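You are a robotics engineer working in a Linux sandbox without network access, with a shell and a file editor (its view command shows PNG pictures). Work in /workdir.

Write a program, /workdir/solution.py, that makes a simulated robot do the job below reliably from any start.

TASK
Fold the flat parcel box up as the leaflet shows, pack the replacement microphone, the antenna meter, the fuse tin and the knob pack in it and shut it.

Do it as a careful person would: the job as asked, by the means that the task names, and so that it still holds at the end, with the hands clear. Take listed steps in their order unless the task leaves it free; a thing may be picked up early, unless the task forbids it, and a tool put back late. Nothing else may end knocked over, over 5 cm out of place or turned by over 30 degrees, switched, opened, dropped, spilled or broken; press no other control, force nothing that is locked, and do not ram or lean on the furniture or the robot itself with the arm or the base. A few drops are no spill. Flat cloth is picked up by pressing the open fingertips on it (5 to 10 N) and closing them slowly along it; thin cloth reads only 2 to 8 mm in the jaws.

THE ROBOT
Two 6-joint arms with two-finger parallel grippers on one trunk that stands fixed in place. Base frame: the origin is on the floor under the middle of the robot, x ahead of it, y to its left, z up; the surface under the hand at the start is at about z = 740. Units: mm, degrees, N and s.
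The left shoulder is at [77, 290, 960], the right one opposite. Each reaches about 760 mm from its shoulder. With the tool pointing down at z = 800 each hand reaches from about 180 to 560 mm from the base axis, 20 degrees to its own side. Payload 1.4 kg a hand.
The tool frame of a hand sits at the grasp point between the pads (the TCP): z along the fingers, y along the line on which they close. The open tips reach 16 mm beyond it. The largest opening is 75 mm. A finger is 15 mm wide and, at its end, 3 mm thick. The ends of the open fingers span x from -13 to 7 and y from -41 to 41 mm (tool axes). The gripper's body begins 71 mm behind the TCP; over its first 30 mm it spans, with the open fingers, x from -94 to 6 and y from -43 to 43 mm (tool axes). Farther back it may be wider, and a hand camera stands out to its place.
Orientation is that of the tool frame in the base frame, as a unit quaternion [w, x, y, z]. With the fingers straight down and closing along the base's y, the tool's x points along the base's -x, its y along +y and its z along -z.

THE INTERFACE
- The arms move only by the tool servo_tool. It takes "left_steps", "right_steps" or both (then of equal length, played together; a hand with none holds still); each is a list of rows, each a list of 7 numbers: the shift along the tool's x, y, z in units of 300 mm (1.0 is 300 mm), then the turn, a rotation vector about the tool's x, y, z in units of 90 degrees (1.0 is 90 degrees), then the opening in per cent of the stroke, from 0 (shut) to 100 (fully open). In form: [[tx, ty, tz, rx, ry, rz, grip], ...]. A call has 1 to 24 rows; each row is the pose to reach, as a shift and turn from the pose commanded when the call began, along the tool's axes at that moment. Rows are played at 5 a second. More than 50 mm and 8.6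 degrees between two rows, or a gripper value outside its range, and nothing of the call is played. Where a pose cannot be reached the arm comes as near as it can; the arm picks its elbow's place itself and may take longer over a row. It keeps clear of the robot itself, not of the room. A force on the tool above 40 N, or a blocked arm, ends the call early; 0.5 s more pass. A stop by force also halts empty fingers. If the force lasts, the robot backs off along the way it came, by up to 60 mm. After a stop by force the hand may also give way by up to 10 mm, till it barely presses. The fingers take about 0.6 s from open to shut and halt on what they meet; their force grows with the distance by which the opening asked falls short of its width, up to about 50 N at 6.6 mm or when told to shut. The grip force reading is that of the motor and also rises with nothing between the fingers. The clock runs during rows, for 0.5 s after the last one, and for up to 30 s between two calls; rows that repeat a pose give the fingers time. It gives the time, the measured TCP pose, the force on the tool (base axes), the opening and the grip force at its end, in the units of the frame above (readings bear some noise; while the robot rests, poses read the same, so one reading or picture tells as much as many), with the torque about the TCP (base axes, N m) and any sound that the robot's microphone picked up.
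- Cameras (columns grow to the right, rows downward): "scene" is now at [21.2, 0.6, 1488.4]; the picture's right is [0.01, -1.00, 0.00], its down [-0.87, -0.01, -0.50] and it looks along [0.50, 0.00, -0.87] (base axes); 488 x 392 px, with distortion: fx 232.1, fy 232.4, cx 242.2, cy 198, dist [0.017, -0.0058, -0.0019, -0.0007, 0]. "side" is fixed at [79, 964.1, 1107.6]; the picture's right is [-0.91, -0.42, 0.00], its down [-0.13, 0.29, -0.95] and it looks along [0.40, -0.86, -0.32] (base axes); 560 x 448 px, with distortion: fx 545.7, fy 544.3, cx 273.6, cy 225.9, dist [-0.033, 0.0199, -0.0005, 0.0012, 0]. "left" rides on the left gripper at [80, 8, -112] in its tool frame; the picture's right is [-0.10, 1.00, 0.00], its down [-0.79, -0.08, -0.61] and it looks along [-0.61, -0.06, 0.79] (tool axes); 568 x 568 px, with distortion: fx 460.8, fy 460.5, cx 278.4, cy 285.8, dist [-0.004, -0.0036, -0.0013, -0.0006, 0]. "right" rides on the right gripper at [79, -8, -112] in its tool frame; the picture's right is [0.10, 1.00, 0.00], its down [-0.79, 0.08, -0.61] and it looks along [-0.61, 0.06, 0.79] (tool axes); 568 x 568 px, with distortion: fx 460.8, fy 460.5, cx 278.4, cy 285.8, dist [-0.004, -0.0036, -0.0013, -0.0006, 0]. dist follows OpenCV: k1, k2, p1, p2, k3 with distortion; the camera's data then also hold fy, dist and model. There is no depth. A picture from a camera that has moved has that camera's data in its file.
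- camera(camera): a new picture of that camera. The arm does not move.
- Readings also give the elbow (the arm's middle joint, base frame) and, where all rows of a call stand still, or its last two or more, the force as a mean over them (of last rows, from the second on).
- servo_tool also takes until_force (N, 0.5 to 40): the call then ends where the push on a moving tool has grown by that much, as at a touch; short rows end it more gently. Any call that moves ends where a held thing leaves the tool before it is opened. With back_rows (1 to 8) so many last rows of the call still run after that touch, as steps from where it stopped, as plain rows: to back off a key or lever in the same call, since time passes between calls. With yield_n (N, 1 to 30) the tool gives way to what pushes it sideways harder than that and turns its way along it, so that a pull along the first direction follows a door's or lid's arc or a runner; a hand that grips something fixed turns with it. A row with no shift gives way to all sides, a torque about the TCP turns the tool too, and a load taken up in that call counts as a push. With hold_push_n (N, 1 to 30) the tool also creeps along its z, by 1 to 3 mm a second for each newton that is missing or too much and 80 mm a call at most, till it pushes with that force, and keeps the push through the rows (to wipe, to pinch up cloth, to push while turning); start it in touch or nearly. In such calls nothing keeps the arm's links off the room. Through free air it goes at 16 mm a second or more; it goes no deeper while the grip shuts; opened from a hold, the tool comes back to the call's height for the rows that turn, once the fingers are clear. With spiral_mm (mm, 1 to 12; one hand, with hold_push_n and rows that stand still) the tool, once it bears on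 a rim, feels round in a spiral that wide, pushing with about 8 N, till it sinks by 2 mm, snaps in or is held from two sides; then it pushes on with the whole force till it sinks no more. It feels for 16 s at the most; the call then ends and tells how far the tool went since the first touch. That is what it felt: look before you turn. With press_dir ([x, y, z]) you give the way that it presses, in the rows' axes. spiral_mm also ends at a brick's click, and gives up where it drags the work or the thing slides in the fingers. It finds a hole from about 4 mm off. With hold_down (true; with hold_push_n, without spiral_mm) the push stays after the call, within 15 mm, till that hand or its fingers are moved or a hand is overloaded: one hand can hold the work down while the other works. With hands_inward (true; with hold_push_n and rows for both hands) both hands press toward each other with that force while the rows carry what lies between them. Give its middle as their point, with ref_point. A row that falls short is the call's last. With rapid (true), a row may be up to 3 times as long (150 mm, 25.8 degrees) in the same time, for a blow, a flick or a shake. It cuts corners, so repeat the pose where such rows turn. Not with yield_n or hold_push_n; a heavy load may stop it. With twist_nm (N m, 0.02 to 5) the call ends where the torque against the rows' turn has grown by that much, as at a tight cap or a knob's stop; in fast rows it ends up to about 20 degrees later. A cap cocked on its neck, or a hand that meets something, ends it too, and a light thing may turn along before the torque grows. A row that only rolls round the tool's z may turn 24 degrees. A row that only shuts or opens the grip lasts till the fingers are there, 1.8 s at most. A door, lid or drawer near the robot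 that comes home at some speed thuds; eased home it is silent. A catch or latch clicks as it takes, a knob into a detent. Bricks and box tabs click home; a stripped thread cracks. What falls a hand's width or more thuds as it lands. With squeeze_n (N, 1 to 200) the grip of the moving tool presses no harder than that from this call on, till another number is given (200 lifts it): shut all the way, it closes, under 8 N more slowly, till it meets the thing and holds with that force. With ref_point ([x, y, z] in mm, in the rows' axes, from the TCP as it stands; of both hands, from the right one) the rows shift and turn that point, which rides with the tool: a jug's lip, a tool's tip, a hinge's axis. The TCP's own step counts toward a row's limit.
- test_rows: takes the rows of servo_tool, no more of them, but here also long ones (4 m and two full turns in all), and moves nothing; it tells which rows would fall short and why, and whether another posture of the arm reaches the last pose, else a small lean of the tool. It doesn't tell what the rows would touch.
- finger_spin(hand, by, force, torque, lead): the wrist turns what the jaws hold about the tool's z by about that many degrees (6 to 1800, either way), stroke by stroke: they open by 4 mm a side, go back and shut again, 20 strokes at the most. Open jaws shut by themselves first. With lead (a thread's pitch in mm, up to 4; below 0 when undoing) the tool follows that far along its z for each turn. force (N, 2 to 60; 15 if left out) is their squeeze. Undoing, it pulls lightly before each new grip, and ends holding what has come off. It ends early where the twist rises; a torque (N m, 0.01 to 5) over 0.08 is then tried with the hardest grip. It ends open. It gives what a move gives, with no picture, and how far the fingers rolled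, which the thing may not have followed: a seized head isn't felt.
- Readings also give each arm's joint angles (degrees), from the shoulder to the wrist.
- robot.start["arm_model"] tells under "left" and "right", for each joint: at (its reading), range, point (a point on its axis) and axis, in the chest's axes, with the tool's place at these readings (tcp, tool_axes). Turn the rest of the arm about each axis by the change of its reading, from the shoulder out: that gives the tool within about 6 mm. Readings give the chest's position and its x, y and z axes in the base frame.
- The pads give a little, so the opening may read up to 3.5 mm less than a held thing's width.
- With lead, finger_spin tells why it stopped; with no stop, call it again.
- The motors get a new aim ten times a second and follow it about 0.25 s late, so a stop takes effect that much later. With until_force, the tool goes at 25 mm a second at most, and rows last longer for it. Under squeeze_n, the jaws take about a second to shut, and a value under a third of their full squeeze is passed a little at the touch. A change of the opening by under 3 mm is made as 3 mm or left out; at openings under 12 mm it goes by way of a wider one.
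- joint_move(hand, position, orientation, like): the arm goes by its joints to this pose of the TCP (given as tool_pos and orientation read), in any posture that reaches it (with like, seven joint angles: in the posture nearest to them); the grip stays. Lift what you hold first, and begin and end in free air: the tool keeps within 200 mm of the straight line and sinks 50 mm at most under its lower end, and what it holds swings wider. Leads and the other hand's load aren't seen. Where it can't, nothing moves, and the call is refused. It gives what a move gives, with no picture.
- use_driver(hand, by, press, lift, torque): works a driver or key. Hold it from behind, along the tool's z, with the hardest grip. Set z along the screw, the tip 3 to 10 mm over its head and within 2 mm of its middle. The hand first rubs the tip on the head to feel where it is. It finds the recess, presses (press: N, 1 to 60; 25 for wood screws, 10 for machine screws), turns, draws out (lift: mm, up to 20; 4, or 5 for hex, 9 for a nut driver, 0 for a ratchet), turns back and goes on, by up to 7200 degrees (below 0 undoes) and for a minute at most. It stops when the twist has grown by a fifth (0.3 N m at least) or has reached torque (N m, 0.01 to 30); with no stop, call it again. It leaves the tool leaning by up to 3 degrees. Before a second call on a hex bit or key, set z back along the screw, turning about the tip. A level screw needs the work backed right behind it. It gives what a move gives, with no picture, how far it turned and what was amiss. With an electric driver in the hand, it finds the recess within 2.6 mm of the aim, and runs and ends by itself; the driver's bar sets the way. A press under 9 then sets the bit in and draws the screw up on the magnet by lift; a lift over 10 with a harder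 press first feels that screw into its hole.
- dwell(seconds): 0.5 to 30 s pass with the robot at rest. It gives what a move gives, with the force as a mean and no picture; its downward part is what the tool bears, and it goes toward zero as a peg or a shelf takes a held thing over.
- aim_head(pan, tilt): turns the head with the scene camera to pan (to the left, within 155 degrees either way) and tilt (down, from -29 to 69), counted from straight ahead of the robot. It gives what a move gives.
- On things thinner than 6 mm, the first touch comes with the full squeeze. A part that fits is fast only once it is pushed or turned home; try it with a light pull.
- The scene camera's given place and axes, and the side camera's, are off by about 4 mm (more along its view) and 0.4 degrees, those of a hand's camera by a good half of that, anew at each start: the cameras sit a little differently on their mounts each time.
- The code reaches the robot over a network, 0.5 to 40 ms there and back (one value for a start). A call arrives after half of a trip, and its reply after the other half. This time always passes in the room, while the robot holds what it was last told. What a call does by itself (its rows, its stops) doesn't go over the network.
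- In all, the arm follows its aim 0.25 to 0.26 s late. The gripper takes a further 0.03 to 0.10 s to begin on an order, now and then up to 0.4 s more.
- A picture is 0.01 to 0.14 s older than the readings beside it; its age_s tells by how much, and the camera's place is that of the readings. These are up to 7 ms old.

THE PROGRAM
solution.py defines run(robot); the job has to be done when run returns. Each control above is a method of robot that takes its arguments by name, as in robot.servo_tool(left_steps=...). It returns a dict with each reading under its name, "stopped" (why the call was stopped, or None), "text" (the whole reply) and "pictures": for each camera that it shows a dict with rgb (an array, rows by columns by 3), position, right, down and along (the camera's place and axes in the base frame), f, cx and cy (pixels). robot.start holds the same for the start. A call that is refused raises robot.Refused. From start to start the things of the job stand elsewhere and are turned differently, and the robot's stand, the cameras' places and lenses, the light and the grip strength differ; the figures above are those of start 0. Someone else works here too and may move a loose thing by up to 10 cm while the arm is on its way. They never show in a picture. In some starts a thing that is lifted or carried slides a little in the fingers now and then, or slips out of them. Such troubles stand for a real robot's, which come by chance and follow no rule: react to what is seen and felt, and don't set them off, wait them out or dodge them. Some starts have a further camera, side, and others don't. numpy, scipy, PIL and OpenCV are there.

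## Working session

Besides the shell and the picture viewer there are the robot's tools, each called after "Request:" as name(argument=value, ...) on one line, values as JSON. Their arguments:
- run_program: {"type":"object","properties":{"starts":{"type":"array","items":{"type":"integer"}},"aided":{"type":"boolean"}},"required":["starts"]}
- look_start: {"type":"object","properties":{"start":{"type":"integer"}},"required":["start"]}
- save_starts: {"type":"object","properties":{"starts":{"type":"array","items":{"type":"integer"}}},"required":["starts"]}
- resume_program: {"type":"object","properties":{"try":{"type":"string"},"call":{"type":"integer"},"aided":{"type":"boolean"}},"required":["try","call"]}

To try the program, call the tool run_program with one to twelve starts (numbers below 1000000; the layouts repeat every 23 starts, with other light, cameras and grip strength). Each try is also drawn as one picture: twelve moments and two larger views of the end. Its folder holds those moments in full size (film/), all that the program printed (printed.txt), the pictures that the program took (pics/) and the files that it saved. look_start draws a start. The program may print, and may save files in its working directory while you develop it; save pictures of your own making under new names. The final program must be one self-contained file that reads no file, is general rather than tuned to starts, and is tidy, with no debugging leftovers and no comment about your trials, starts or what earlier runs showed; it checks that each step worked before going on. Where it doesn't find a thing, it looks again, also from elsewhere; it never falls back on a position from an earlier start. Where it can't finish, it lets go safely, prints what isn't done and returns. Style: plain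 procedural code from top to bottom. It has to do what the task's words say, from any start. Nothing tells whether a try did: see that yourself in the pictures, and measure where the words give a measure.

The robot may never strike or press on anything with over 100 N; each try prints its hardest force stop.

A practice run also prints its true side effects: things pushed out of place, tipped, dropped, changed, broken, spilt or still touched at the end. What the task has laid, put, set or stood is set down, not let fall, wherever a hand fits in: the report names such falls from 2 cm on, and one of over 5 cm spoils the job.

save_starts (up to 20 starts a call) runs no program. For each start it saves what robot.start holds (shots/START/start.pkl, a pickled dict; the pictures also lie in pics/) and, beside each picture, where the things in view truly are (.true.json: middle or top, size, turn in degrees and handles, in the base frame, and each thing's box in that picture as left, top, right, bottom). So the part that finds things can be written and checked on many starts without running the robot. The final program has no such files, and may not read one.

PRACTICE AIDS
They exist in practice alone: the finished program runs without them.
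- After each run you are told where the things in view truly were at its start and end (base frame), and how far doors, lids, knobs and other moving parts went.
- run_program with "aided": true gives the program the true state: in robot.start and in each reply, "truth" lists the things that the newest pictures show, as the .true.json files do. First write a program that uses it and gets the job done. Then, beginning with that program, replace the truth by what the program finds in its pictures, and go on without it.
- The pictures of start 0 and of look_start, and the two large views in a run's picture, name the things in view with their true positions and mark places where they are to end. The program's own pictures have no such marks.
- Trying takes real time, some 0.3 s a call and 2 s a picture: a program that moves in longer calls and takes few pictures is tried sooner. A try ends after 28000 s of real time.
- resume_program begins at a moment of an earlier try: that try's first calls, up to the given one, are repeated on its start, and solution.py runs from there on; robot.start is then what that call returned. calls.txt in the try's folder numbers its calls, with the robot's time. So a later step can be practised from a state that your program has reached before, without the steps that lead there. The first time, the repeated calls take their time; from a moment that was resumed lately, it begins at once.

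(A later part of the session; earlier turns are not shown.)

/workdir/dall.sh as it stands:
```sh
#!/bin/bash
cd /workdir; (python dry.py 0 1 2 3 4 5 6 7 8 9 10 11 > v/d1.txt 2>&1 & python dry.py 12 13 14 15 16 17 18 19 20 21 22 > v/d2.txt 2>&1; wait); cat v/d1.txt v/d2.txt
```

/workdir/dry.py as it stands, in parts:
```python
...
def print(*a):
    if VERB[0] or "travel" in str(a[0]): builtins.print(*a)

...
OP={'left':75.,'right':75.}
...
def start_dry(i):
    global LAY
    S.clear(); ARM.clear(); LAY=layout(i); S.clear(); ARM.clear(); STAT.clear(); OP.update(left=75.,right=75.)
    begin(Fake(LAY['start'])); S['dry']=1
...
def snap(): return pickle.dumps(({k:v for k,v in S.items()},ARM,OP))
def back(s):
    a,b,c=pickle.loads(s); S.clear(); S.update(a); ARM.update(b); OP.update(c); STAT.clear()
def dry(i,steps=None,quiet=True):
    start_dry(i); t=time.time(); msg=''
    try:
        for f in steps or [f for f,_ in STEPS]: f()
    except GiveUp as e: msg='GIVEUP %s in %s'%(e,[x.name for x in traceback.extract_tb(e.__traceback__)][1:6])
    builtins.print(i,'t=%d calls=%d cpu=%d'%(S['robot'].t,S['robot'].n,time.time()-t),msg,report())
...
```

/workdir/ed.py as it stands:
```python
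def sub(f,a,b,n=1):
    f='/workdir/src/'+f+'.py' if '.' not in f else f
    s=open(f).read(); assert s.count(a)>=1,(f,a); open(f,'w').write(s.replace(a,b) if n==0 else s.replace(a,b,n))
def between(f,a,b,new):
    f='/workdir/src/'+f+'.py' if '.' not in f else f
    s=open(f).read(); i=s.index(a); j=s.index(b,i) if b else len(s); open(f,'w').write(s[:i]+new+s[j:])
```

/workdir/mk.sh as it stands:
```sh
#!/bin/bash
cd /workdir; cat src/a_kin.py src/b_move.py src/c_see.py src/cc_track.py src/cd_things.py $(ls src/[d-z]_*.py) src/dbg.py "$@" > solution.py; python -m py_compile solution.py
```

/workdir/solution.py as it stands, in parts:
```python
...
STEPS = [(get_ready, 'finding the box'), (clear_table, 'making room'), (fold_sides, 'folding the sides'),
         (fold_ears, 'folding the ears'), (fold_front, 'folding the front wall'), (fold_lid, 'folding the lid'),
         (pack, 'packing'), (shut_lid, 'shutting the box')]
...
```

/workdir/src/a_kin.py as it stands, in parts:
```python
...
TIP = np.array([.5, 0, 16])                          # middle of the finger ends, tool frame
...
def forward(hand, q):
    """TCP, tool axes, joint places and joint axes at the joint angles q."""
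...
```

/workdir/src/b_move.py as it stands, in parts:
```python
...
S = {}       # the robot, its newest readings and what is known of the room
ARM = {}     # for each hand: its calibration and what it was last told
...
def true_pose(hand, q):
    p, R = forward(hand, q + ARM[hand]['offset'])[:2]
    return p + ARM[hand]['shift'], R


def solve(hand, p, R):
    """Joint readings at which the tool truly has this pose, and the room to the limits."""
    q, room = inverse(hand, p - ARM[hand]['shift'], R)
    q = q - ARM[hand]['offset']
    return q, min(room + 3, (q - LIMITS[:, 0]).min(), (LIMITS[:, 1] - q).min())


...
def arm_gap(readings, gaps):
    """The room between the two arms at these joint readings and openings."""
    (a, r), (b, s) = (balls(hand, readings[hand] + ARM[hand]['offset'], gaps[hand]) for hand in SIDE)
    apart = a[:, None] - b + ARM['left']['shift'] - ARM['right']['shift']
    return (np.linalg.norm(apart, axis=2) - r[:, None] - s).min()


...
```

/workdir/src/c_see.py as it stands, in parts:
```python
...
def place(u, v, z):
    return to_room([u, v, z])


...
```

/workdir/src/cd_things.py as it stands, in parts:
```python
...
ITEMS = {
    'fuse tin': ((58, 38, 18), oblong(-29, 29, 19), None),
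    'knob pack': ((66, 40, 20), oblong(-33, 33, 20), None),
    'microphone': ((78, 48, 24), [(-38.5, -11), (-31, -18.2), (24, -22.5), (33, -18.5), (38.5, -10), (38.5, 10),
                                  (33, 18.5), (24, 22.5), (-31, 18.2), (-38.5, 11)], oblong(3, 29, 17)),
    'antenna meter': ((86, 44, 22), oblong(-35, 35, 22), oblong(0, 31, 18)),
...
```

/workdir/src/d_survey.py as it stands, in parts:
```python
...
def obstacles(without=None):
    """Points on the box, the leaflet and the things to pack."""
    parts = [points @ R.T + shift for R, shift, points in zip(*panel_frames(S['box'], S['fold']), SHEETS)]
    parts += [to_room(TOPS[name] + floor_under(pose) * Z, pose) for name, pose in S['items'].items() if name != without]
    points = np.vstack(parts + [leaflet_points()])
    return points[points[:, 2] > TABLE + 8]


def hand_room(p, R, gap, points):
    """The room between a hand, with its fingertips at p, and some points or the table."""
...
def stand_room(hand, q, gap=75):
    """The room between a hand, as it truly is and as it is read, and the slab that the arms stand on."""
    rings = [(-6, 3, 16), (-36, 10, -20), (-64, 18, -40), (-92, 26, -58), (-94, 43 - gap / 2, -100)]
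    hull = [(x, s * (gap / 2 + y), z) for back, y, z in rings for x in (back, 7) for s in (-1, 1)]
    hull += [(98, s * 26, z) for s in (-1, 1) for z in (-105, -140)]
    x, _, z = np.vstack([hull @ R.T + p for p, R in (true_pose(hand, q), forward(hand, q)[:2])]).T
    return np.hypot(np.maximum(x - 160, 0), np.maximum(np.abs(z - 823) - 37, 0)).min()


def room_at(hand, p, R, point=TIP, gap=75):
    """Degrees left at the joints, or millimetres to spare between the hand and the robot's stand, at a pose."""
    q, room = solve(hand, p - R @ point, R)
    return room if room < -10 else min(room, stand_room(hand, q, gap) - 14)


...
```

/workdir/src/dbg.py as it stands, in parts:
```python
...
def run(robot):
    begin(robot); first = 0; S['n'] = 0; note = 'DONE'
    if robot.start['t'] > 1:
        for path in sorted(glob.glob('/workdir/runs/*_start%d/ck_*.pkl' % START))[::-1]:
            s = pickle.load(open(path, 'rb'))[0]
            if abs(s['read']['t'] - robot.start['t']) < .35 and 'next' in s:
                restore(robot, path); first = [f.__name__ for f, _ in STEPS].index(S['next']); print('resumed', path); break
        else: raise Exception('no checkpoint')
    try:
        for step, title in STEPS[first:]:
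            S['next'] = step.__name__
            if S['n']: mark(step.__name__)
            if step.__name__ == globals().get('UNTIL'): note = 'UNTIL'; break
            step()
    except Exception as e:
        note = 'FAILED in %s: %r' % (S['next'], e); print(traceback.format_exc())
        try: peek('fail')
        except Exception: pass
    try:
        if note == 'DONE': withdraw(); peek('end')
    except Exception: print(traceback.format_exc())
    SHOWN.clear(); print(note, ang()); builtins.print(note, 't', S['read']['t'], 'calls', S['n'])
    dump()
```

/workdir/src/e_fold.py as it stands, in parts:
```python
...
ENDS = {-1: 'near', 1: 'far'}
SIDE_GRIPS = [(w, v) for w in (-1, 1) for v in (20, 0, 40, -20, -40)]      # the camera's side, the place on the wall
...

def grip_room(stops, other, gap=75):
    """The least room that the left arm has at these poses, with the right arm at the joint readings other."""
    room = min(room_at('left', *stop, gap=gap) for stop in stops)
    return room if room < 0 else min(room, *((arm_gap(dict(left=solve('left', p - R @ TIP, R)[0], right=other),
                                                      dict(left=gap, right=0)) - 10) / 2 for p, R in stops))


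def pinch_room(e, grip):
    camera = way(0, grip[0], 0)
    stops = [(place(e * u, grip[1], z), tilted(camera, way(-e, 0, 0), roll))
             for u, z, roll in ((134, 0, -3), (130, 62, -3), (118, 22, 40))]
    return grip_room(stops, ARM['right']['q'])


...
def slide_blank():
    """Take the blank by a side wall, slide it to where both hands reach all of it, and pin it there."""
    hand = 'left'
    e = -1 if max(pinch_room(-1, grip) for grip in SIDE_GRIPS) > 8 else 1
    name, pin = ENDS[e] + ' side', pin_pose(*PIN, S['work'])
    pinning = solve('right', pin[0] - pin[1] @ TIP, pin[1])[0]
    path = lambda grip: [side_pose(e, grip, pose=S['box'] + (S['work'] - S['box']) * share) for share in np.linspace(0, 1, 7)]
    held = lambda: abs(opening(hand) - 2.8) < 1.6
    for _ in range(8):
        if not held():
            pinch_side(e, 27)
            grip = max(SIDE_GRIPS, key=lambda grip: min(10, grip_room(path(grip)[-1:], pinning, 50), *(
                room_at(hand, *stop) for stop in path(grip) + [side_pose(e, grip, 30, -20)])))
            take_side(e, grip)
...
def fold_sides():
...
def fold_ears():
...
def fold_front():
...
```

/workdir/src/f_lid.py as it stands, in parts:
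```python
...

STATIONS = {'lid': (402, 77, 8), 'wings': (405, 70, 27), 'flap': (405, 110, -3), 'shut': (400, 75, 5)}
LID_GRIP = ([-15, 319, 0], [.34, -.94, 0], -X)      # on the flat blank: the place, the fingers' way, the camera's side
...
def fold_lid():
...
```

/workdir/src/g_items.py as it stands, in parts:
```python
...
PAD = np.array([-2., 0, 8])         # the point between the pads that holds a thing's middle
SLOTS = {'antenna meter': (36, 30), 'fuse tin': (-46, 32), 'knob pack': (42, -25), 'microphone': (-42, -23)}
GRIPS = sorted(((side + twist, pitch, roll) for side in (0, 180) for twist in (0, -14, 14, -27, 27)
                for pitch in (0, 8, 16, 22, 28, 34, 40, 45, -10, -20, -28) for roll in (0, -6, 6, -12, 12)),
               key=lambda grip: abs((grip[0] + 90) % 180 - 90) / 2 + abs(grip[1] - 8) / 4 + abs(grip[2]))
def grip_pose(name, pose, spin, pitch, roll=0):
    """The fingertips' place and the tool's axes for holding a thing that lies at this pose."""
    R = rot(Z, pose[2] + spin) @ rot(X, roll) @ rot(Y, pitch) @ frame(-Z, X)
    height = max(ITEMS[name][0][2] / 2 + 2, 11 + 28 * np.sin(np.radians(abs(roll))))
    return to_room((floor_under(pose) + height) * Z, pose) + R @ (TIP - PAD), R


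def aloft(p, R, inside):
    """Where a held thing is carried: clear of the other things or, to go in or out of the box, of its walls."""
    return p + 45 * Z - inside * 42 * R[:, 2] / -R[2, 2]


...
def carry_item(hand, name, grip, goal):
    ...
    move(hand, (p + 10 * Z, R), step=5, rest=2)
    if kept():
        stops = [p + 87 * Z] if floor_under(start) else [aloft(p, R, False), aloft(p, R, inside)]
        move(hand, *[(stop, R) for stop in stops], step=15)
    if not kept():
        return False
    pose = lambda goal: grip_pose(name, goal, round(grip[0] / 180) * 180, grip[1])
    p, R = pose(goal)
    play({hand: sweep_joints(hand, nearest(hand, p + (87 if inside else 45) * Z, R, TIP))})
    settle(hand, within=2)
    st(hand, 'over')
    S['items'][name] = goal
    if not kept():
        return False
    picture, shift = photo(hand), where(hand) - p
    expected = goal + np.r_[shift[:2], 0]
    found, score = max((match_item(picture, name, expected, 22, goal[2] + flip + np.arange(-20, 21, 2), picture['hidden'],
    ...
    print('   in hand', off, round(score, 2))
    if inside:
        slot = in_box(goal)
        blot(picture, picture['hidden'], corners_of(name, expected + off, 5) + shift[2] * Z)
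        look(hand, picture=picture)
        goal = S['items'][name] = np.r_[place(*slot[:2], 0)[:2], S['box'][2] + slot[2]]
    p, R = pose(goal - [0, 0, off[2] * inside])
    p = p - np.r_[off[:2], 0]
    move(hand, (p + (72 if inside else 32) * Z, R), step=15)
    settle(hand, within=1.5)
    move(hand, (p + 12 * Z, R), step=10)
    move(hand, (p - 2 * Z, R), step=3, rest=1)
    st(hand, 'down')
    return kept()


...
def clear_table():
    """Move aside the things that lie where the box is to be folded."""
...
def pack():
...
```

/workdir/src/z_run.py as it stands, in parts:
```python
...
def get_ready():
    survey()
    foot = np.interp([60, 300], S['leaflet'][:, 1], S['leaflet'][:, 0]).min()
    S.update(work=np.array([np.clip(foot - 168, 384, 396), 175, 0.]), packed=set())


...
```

```bash
cd /workdir && ./dall.sh | cut -c1-330; ./mk.sh
```

```text
0 t=1354 calls=553 cpu=16 GIVEUP not all the things could be packed in ['pack'] roll_front arms=12 | raise_lid.t stand=0 | raise_lid stand=5
1 t=1347 calls=551 cpu=21 GIVEUP not all the things could be packed in ['pack'] roll_front arms=12 | raise_lid.t stand=0 | raise_lid stand=5
2 t=1306 calls=533 cpu=15 GIVEUP not all the things could be packed in ['pack'] slide_blank.t joint=-22 -eased=-9 | slide_blank joint=-18 -eased=-7 | roll_front arms=12 | raise_lid.t stand=0 | raise_lid stand=5
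3 t=1398 calls=572 cpu=17 GIVEUP not all the things could be packed in ['pack'] roll_front arms=12 | raise_lid.t stand=0 | raise_lid stand=5
4 t=1302 calls=533 cpu=18 GIVEUP not all the things could be packed in ['pack'] roll_front arms=12 | raise_lid.t stand=0 | raise_lid stand=5
5 t=1311 calls=533 cpu=20 GIVEUP not all the things could be packed in ['pack'] slide_blank.t joint=-10 -eased=-3 | slide_blank joint=-10 -eased=-1 leaf=9 | roll_front arms=12 | raise_lid.t stand=0 | raise_lid stand=5
6 t=1329 calls=550 cpu=19 GIVEUP not all the things could be packed in ['pack'] roll_front arms=12 | raise_lid.t stand=0 | raise_lid stand=5
7 t=1350 calls=553 cpu=17 GIVEUP not all the things could be packed in ['pack'] roll_front arms=12 | raise_lid.t stand=0 | raise_lid stand=5
8 t=1302 calls=533 cpu=15 GIVEUP not all the things could be packed in ['pack'] slide_blank.t joint=-17 -eased=-7 | slide_blank joint=-13 -eased=-5 leaf=24 | roll_front arms=12 | raise_lid.t stand=0 | raise_lid stand=5
9 t=1309 calls=536 cpu=21 GIVEUP not all the things could be packed in ['pack'] sweep_side leaf=16 | pinch_up leaf=7 | roll_front arms=12 | raise_lid.t stand=0 | raise_lid stand=5
10 t=1322 calls=536 cpu=15 GIVEUP not all the things could be packed in ['pack'] pinch_up leaf=19 | roll_front arms=12 | raise_lid.t stand=0 | raise_lid stand=5
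11 t=69 calls=32 cpu=1 GIVEUP there is no room to fold the box in ['clear_table'] 
12 t=1307 calls=533 cpu=18 GIVEUP not all the things could be packed in ['pack'] slide_blank leaf=23 | sweep_side leaf=24 | hold_down stand=12 | roll_front arms=12 | raise_lid.t stand=0 | raise_lid stand=5
13 t=43 calls=19 cpu=1 GIVEUP there is no room to fold the box in ['clear_table'] 
14 t=1362 calls=564 cpu=18 GIVEUP not all the things could be packed in ['pack'] slide_blank.t joint=-12 -eased=-5 | slide_blank joint=-10 -eased=-3 | roll_front arms=12 | raise_lid.t stand=0 | raise_lid stand=5
15 t=1384 calls=568 cpu=17 GIVEUP not all the things could be packed in ['pack'] clear_table leaf=17 | roll_front arms=12 | raise_lid.t stand=0 | raise_lid stand=5
16 t=1347 calls=550 cpu=21 GIVEUP not all the things could be packed in ['pack'] roll_front arms=12 | raise_lid.t stand=0 | raise_lid stand=5
17 t=1370 calls=566 cpu=18 GIVEUP not all the things could be packed in ['pack'] roll_front arms=12 | raise_lid.t stand=0 | raise_lid stand=5
18 t=1429 calls=588 cpu=15 GIVEUP not all the things could be packed in ['pack'] roll_front arms=12 | raise_lid.t stand=0 | raise_lid stand=5
19 t=1306 calls=534 cpu=18 GIVEUP not all the things could be packed in ['pack'] sweep_side leaf=24 | hold_down stand=12 | roll_front arms=12 | raise_lid.t stand=0 | raise_lid stand=5
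20 t=149 calls=56 cpu=1 GIVEUP the arms would touch in ['fold_sides', 'slide_blank', 'move', 'play', 'play'] slide_blank.t joint=-22 -eased=-9 arms=8 | slide_blank joint=-18 -eased=-7 arms=-11
   travel right wanted 2 got -5
21 t=1385 calls=568 cpu=18 GIVEUP not all the things could be packed in ['pack'] slide_blank.t arms=5 | slide_blank arms=12 | sweep_side leaf=13 | pinch_up leaf=3 | roll_front arms=12 | raise_lid.t stand=0 | raise_lid stand=5
22 t=1358 calls=564 cpu=18 GIVEUP not all the things could be packed in ['pack'] roll_front arms=12 | raise_lid.t stand=0 | raise_lid stand=5
```

```bash
cd /workdir && cat > t30.py <<'E'
exec(open('/workdir/dry.py').read().split("if __name__")[0])
start_dry(7); get_ready(); clear_table(); fold_sides(); fold_ears(); fold_front(); open('v/s7_lid.pkl','wb').write(snap())
_p=play
def play(plans,**o):
    for h,rows in plans.items():
        r=[stand_room(h,row[0],row[1]*.75 or OP[h]) for row in rows]; k=int(np.argmin(r))
        if r[k]<16:
            f=sys._getframe(2); t,q=rows[k][0],rows[k][2]
            builtins.print(f.f_code.co_name,f.f_lineno,h,'room %d'%r[k],'true %d'%stand_room(h,q,OP[h]),'q',q.round(),'d',(t-q).round(1),forward(h,q)[0].round(),(forward(h,t)[0]-forward(h,q)[0]).round())
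    return _p(plans,**o)
fold_lid(); open('v/s7_pack.pkl','wb').write(snap())
VERB[0]=1
try: pack()
except GiveUp: pass
builtins.print(S['packed'],S['items'])
E
python t30.py | sed -E 's/ +/ /g' | head -40
```

```text
approach 1273 left room 0 true 7 q [-48. 32. 115. 46. 44. -37.] d [-0.5 1.3 0.8 -0.8 -0.8 -0.8] [312. 427. 815.] [-4. -3. -7.]
grab 1319 left room 5 true 6 q [-46. 33. 116. 43. 44. -35.] d [ 0.5 1.3 0.8 -0.8 -0.8 0.8] [317. 420. 807.] [-2. -8. -6.]
around fuse tin (0, 8, 0) right [ 27.21 -224.15 2.73] [21. 47. 90. 36. 93. 23.] 62.0
took right [ 27.21 -224.15 2.73] [21. 47. 90. 36. 93. 23.] 38
over right [-47.36 32. 92.73] [53. 60. 43. 71. 96. 47.] 38
 in hand [0. 0. 0.] 1.0
down right [-47.36 32. 3.73] [53. 65. 55. 55. 96. 47.] 38
around knob pack (0, 16, 0) right [ -72.33 -193.43 3.62] [ 32. 28. 124. 14. 98. 31.] 64.0
took right [ -72.33 -193.43 3.62] [ 32. 28. 124. 14. 98. 31.] 40
over right [ 41.8 -25. 93.62] [ 43. 60. 44. 63. 100. 37.] 40
 in hand [0. 0. 0.] 1.0
down right [ 41.8 -25. 4.62] [ 43. 64. 56. 47. 100. 37.] 40
around microphone (180, 8, 0) right [ -10.74 -325.16 5.73] [ 7. 37. 108. 28. 92. 13.] 72.0
took right [ -10.74 -325.16 5.73] [ 7. 37. 108. 28. 92. 13.] 48
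over right [-43.36 -23. 95.73] [48. 48. 65. 61. 95. 43.] 48
 in hand [0. 0. 0.] 1.0
down right [-43.36 -23. 6.73] [48. 55. 74. 46. 95. 43.] 48
around antenna meter (0, 8, 0) right [ 119.11 -241.81 4.73] [17. 67. 49. 55. 89. -5.] 68.0
took right [ 119.11 -241.81 4.73] [17. 67. 49. 55. 89. -5.] 44
over right [ 71.75 -254.22 49.73] [16. 50. 73. 50. 92. 16.] 44
 in hand [0. 0. 0.] 1.0
down right [ 71.75 -254.22 2.73] [16. 54. 76. 42. 92. 16.] 44
around antenna meter (0, 8, 0) right [ 71.75 -254.22 4.73] [16. 54. 76. 43. 92. 16.] 68.0
took right [ 71.75 -254.22 4.73] [16. 54. 76. 43. 92. 16.] 44
over right [ 71.75 -254.22 49.73] [16. 50. 73. 50. 92. 16.] 44
 in hand [0. 0. 0.] 1.0
down right [ 71.75 -254.22 2.73] [16. 54. 76. 42. 92. 16.] 44
around antenna meter (0, 8, 0) right [ 71.75 -254.22 4.73] [16. 54. 76. 43. 92. 16.] 68.0
took right [ 71.75 -254.22 4.73] [16. 54. 76. 43. 92. 16.] 44
over right [ 71.75 -254.22 49.73] [16. 50. 73. 50. 92. 16.] 44
 in hand [0. 0. 0.] 1.0
down right [ 71.75 -254.22 2.73] [16. 54. 76. 42. 92. 16.] 44
around antenna meter (0, 8, 0) right [ 71.75 -254.22 4.73] [16. 54. 76. 43. 92. 16.] 68.0
took right [ 71.75 -254.22 4.73] [16. 54. 76. 43. 92. 16.] 44
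over right [ 71.75 -254.22 49.73] [16. 50. 73. 50. 92. 16.] 44
 in hand [0. 0. 0.] 1.0
down right [ 71.75 -254.22 2.73] [16. 54. 76. 42. 92. 16.] 44
around antenna meter (0, 8, 0) right [ 71.75 -254.22 4.73] [16. 54. 76. 43. 92. 16.] 68.0
took right [ 71.75 -254.22 4.73] [16. 54. 76. 43. 92. 16.] 44
over right [ 71.75 -254.22 49.73] [16. 50. 73. 50. 92. 16.] 44
```

```bash
cd /workdir && python - <<'E'
from ed import *
between('d_survey',"    x, _, z = np.vstack([hull","def room_at","""    points = np.vstack([hull @ R.T + p for p, R in (true_pose(hand, q), forward(hand, q)[:2])])
    return np.linalg.norm(np.maximum(np.abs(points - [0, 0, 823]) - [160, 425, 37], 0), axis=1).min()


""")
sub('z_run',"foot - 168","foot - 180")
E
cat > t31.py <<'E'
exec(open('/workdir/dry.py').read().split("if __name__")[0])
start_dry(7); back(open('v/s7_pack.pkl','rb').read()); builtins.print(S['fold'],S['box'])
for name in SLOTS:
  goal=np.r_[place(*SLOTS[name],0)[:2],S['box'][2]]; pts=obstacles(name)
  out=[]
  for pitch in (0,8,16,22,28,34,40,45):
    p,R=grip_pose(name,goal,0,pitch); out.append((pitch,int(room_at('right',p,R)),int(room_at('right',p+87*Z,R)),int(hand_room(p,R,ITEMS[name][0][1]+5,pts))))
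  builtins.print(name,out)
E
python t31.py
```

```text
{'front': 90, 'top': 81, 'inner': 99, 'back': 25, 'lid': 33, 'flap': 55, 'near side': 85.76, 'near front ear': 88.24, 'near back ear': 88.24, 'near wing': 90.72, 'far side': 85.76, 'far front ear': 88.24, 'far back ear': 88.24, 'far wing': 90.72} [400.  75.   5.]
antenna meter [(0, -16, -16, 7), (8, -18, -18, 5), (16, -21, -28, 3), (22, -31, -38, 2), (28, -41, -47, 1), (34, -51, -56, 0), (40, -61, -65, -2), (45, -69, -72, -2)]
fuse tin [(0, -9, -9, 4), (8, -11, -11, 5), (16, -14, -14, 7), (22, -17, -17, 8), (28, -20, -21, 1), (34, -23, -26, -11), (40, -29, -34, -18), (45, -37, -41, -20)]
knob pack [(0, -21, -21, 6), (8, -23, -23, 6), (16, -25, -25, 4), (22, -28, -28, 3), (28, -30, -34, 2), (34, -38, -43, 1), (40, -48, -53, 1), (45, -57, -60, 0)]
microphone [(0, -13, -13, 5), (8, -16, -16, 4), (16, -19, -19, 4), (22, -22, -22, 2), (28, -24, -24, -1), (34, -27, -28, -12), (40, -31, -32, -21), (45, -33, -36, -22)]
```

```bash
cd /workdir && sed -i 's/grip_pose(name,goal,0,pitch)/grip_pose(name,goal,180,pitch)/' t31.py && python t31.py; diff old/src_0715/g_items.py src/g_items.py;  diff old/src_0715/a_kin.py src/a_kin.py
```

```text
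{'front': 90, 'top': 81, 'inner': 99, 'back': 25, 'lid': 33, 'flap': 55, 'near side': 85.76, 'near front ear': 88.24, 'near back ear': 88.24, 'near wing': 90.72, 'far side': 85.76, 'far front ear': 88.24, 'far back ear': 88.24, 'far wing': 90.72} [400.  75.   5.]
antenna meter [(0, -27, -33, 4), (8, -14, -21, 6), (16, -1, -10, 8), (22, 8, 0, 7), (28, 17, 10, -3), (34, 26, 19, -13), (40, 35, 28, -21), (45, 41, 36, -20)]
fuse tin [(0, 2, -10, 6), (8, 14, 6, 4), (16, 25, 17, 2), (22, 27, 25, 2), (28, 17, 33, 0), (34, 10, 33, 0), (40, 4, 21, -1), (45, 0, 6, -3)]
knob pack [(0, -12, -19, 6), (8, 1, -10, 5), (16, 15, 7, 4), (22, 25, 17, 3), (28, 35, 27, -1), (34, 45, 37, -13), (40, 54, 47, -19), (45, 58, 55, -20)]
microphone [(0, 19, 11, 5), (8, 32, 23, 4), (16, 44, 35, 3), (22, 36, 44, 3), (28, 26, 52, 1), (34, 18, 42, 0), (40, 12, 28, 0), (45, 9, 15, 0)]
57c57
<     if score < (.5 if name in DARK else .6):
---
>     if score < (.5 if name in DARK else .75):
1a2,3
> import re
> 
16c18
< FRICTION = np.array([.45, 1.3, .8, .75, .7, .8])     # degrees by which a joint trails its aim
---
> FRICTION = np.array([.47, 1.3, .85, .8, .8, .8])     # degrees by which a joint trails its aim
98c100
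<                  (tool(-8, s * (gap / 2 + 9), -54), tool(-56, s * (gap / 2 + 9), -54), 17, 3)]
---
>                  (tool(-8, s * (gap / 2 + 9), -54), tool(-78, s * (gap / 2 + 9), -60), 17, 4)]
```

```bash
cd /workdir && python - <<'E'
from ed import *
sub('f_lid',"'shut': (400, 75, 5)","'shut': (393, 66, 5)")
sub('g_items',"for pitch in (0, 8, 16, 22, 28, 34,","for pitch in (0, 8, 16, 20, 24, 28, 34,")
sub('g_items',"87 * Z","OVER * Z",0)
sub('g_items',"(87 if inside else 45)","(OVER if inside else 45)")
sub('g_items',"inside * 42 * R","inside * (OVER - 45) * R")
sub('g_items',"(72 if inside else 32)","(70 if inside else 32)")
sub('g_items',"SLOTS = {","OVER = 82.                          # how high a thing is lifted to pass over the box's walls\nSLOTS = {")
sub('e_fold',"e = -1 if max(pinch_room(-1, grip) for grip in SIDE_GRIPS) > 8 else 1","e = max(ENDS, key=lambda e: min(6, max(pinch_room(e, grip) for grip in SIDE_GRIPS)))")
E
cat > t31.py <<'E'
exec(open('/workdir/dry.py').read().split("if __name__")[0])
for i in (2,20,5,21,9,4,10,12,6,19):
  start_dry(i); get_ready()
  builtins.print(i,S['box'],[[int(pinch_room(e,g)) for g in SIDE_GRIPS] for e in ENDS])
E
python t31.py; python dry.py 2 20 & python dry.py 5 21; wait
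```

```text
2 [496. 167.   7.] [[0, 0, 1, -2, -5, -6, -9, -4, -13, -23], [-24, -26, -22, -29, -32, -36, -40, -33, -44, -48]]
20 [494. 261. -17.] [[-3, -2, -5, -1, 0, 0, 0, 0, 1, 1], [-33, -30, -35, -28, -26, -24, -24, -26, -23, -23]]
5 [450. 123.   3.] [[-1, -4, 2, -8, -11, 2, 0, 4, -1, -5], [-10, -11, -10, -14, -17, -22, -26, -18, -30, -35]]
21 [363. 289.  24.] [[-14, -14, -14, -12, -16, -10, -2, -14, 5, 13], [17, 14, 20, 11, 8, 29, 27, 30, 26, 24]]
9 [395.  96.   1.] [[-9, -13, -5, -16, -19, 12, 10, 13, 8, 6], [9, 7, 11, 4, 2, -10, -10, 0, -12, -17]]
4 [407. 180. -13.] [[13, 13, 13, 13, 13, 13, 12, 13, 11, 7], [6, 6, 5, 6, 6, 5, 3, 6, 1, 0]]
10 [393. 198.  11.] [[-3, -7, -3, -12, -16, 16, 18, 12, 17, 15], [14, 11, 16, 8, 6, 16, 12, 20, 8, 4]]
12 [361. 144.   7.] [[-14, -19, -12, -22, -25, -14, -13, -14, -11, -8], [8, 6, 11, 3, 0, 23, 18, 25, 13, 8]]
6 [345. 142.  35.] [[-61, -61, -61, -61, -61, -14, -14, -14, -9, 1], [-22, -24, -20, -27, -28, 32, 30, 35, 27, 24]]
19 [337. 122.  -5.] [[-14, -14, -14, -12, -17, -14, -14, -14, -14, -14], [14, 12, 17, 9, 6, 24, 22, 25, 17, 13]]
2 t=1115 calls=412 cpu=7  slide_blank -eased=0 | roll_front arms=12
20 t=1177 calls=443 cpu=9  slide_blank -eased=0 | roll_front arms=12
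5 t=1115 calls=412 cpu=7  slide_blank -eased=0 | roll_front arms=12
   travel right wanted 2 got -5
21 t=1150 calls=432 cpu=9  slide_blank.t arms=5 | slide_blank arms=12 | sweep_side leaf=13 | pinch_up leaf=3 | roll_front arms=12 | pack stand=15
```

```bash
cd /workdir && python - <<'E'
from ed import *
f='e_fold'
between(f,"def grip_room","def pinch_room",'''def grip_room(stops, others, gap=75):
    """The least room that the left arm has at these poses, with the right arm at any of the other joint readings."""
    room = min(room_at('left', *stop, gap=gap) for stop in stops)
    return room if room < 0 else min(room, *((arm_gap(dict(left=solve('left', p - R @ TIP, R)[0], right=other), dict(
        left=gap, right=0)) - 10) / 2 for p, R in stops for other in others))


''')
sub(f,"grip_room(stops, ARM['right']['q'])","grip_room(stops, [ARM['right']['q']])")
sub(f,"pinning = solve('right', pin[0] - pin[1] @ TIP, pin[1])[0]","pinning = [solve('right', pin[0] + z * Z - pin[1] @ TIP, pin[1])[0] for z in (0, 45)]")
sub('dbg',"    try:\n        for step, title in STEPS[first:]:","    if first and 'AFTER' in globals(): AFTER()\n    try:\n        for step, title in STEPS[first:]:")
sub('dbg',"            step()\n","            step()\n            if step is get_ready: print('scene', S['box'], 'table', np.array(S['table']), 'leaflet', S['leaflet'].ravel(), 'work', S['work'])\n")
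E
python dry.py 21 12 & python dry.py 6 19; wait; ./mk.sh
```

```text
21 t=1149 calls=432 cpu=8  slide_blank stand=11 | sweep_side leaf=13 | pinch_up leaf=3 | roll_front arms=12 | pack stand=15
12 t=1076 calls=398 cpu=7  slide_blank leaf=23 | pinch_up stand=15 | hold_down stand=10 | roll_front arms=12
6 t=1139 calls=429 cpu=9  hold_down stand=12 | roll_front arms=12 | pack leaf=2
19 t=1072 calls=397 cpu=7  pinch_up stand=15 | hold_down stand=10 | roll_front arms=12
```

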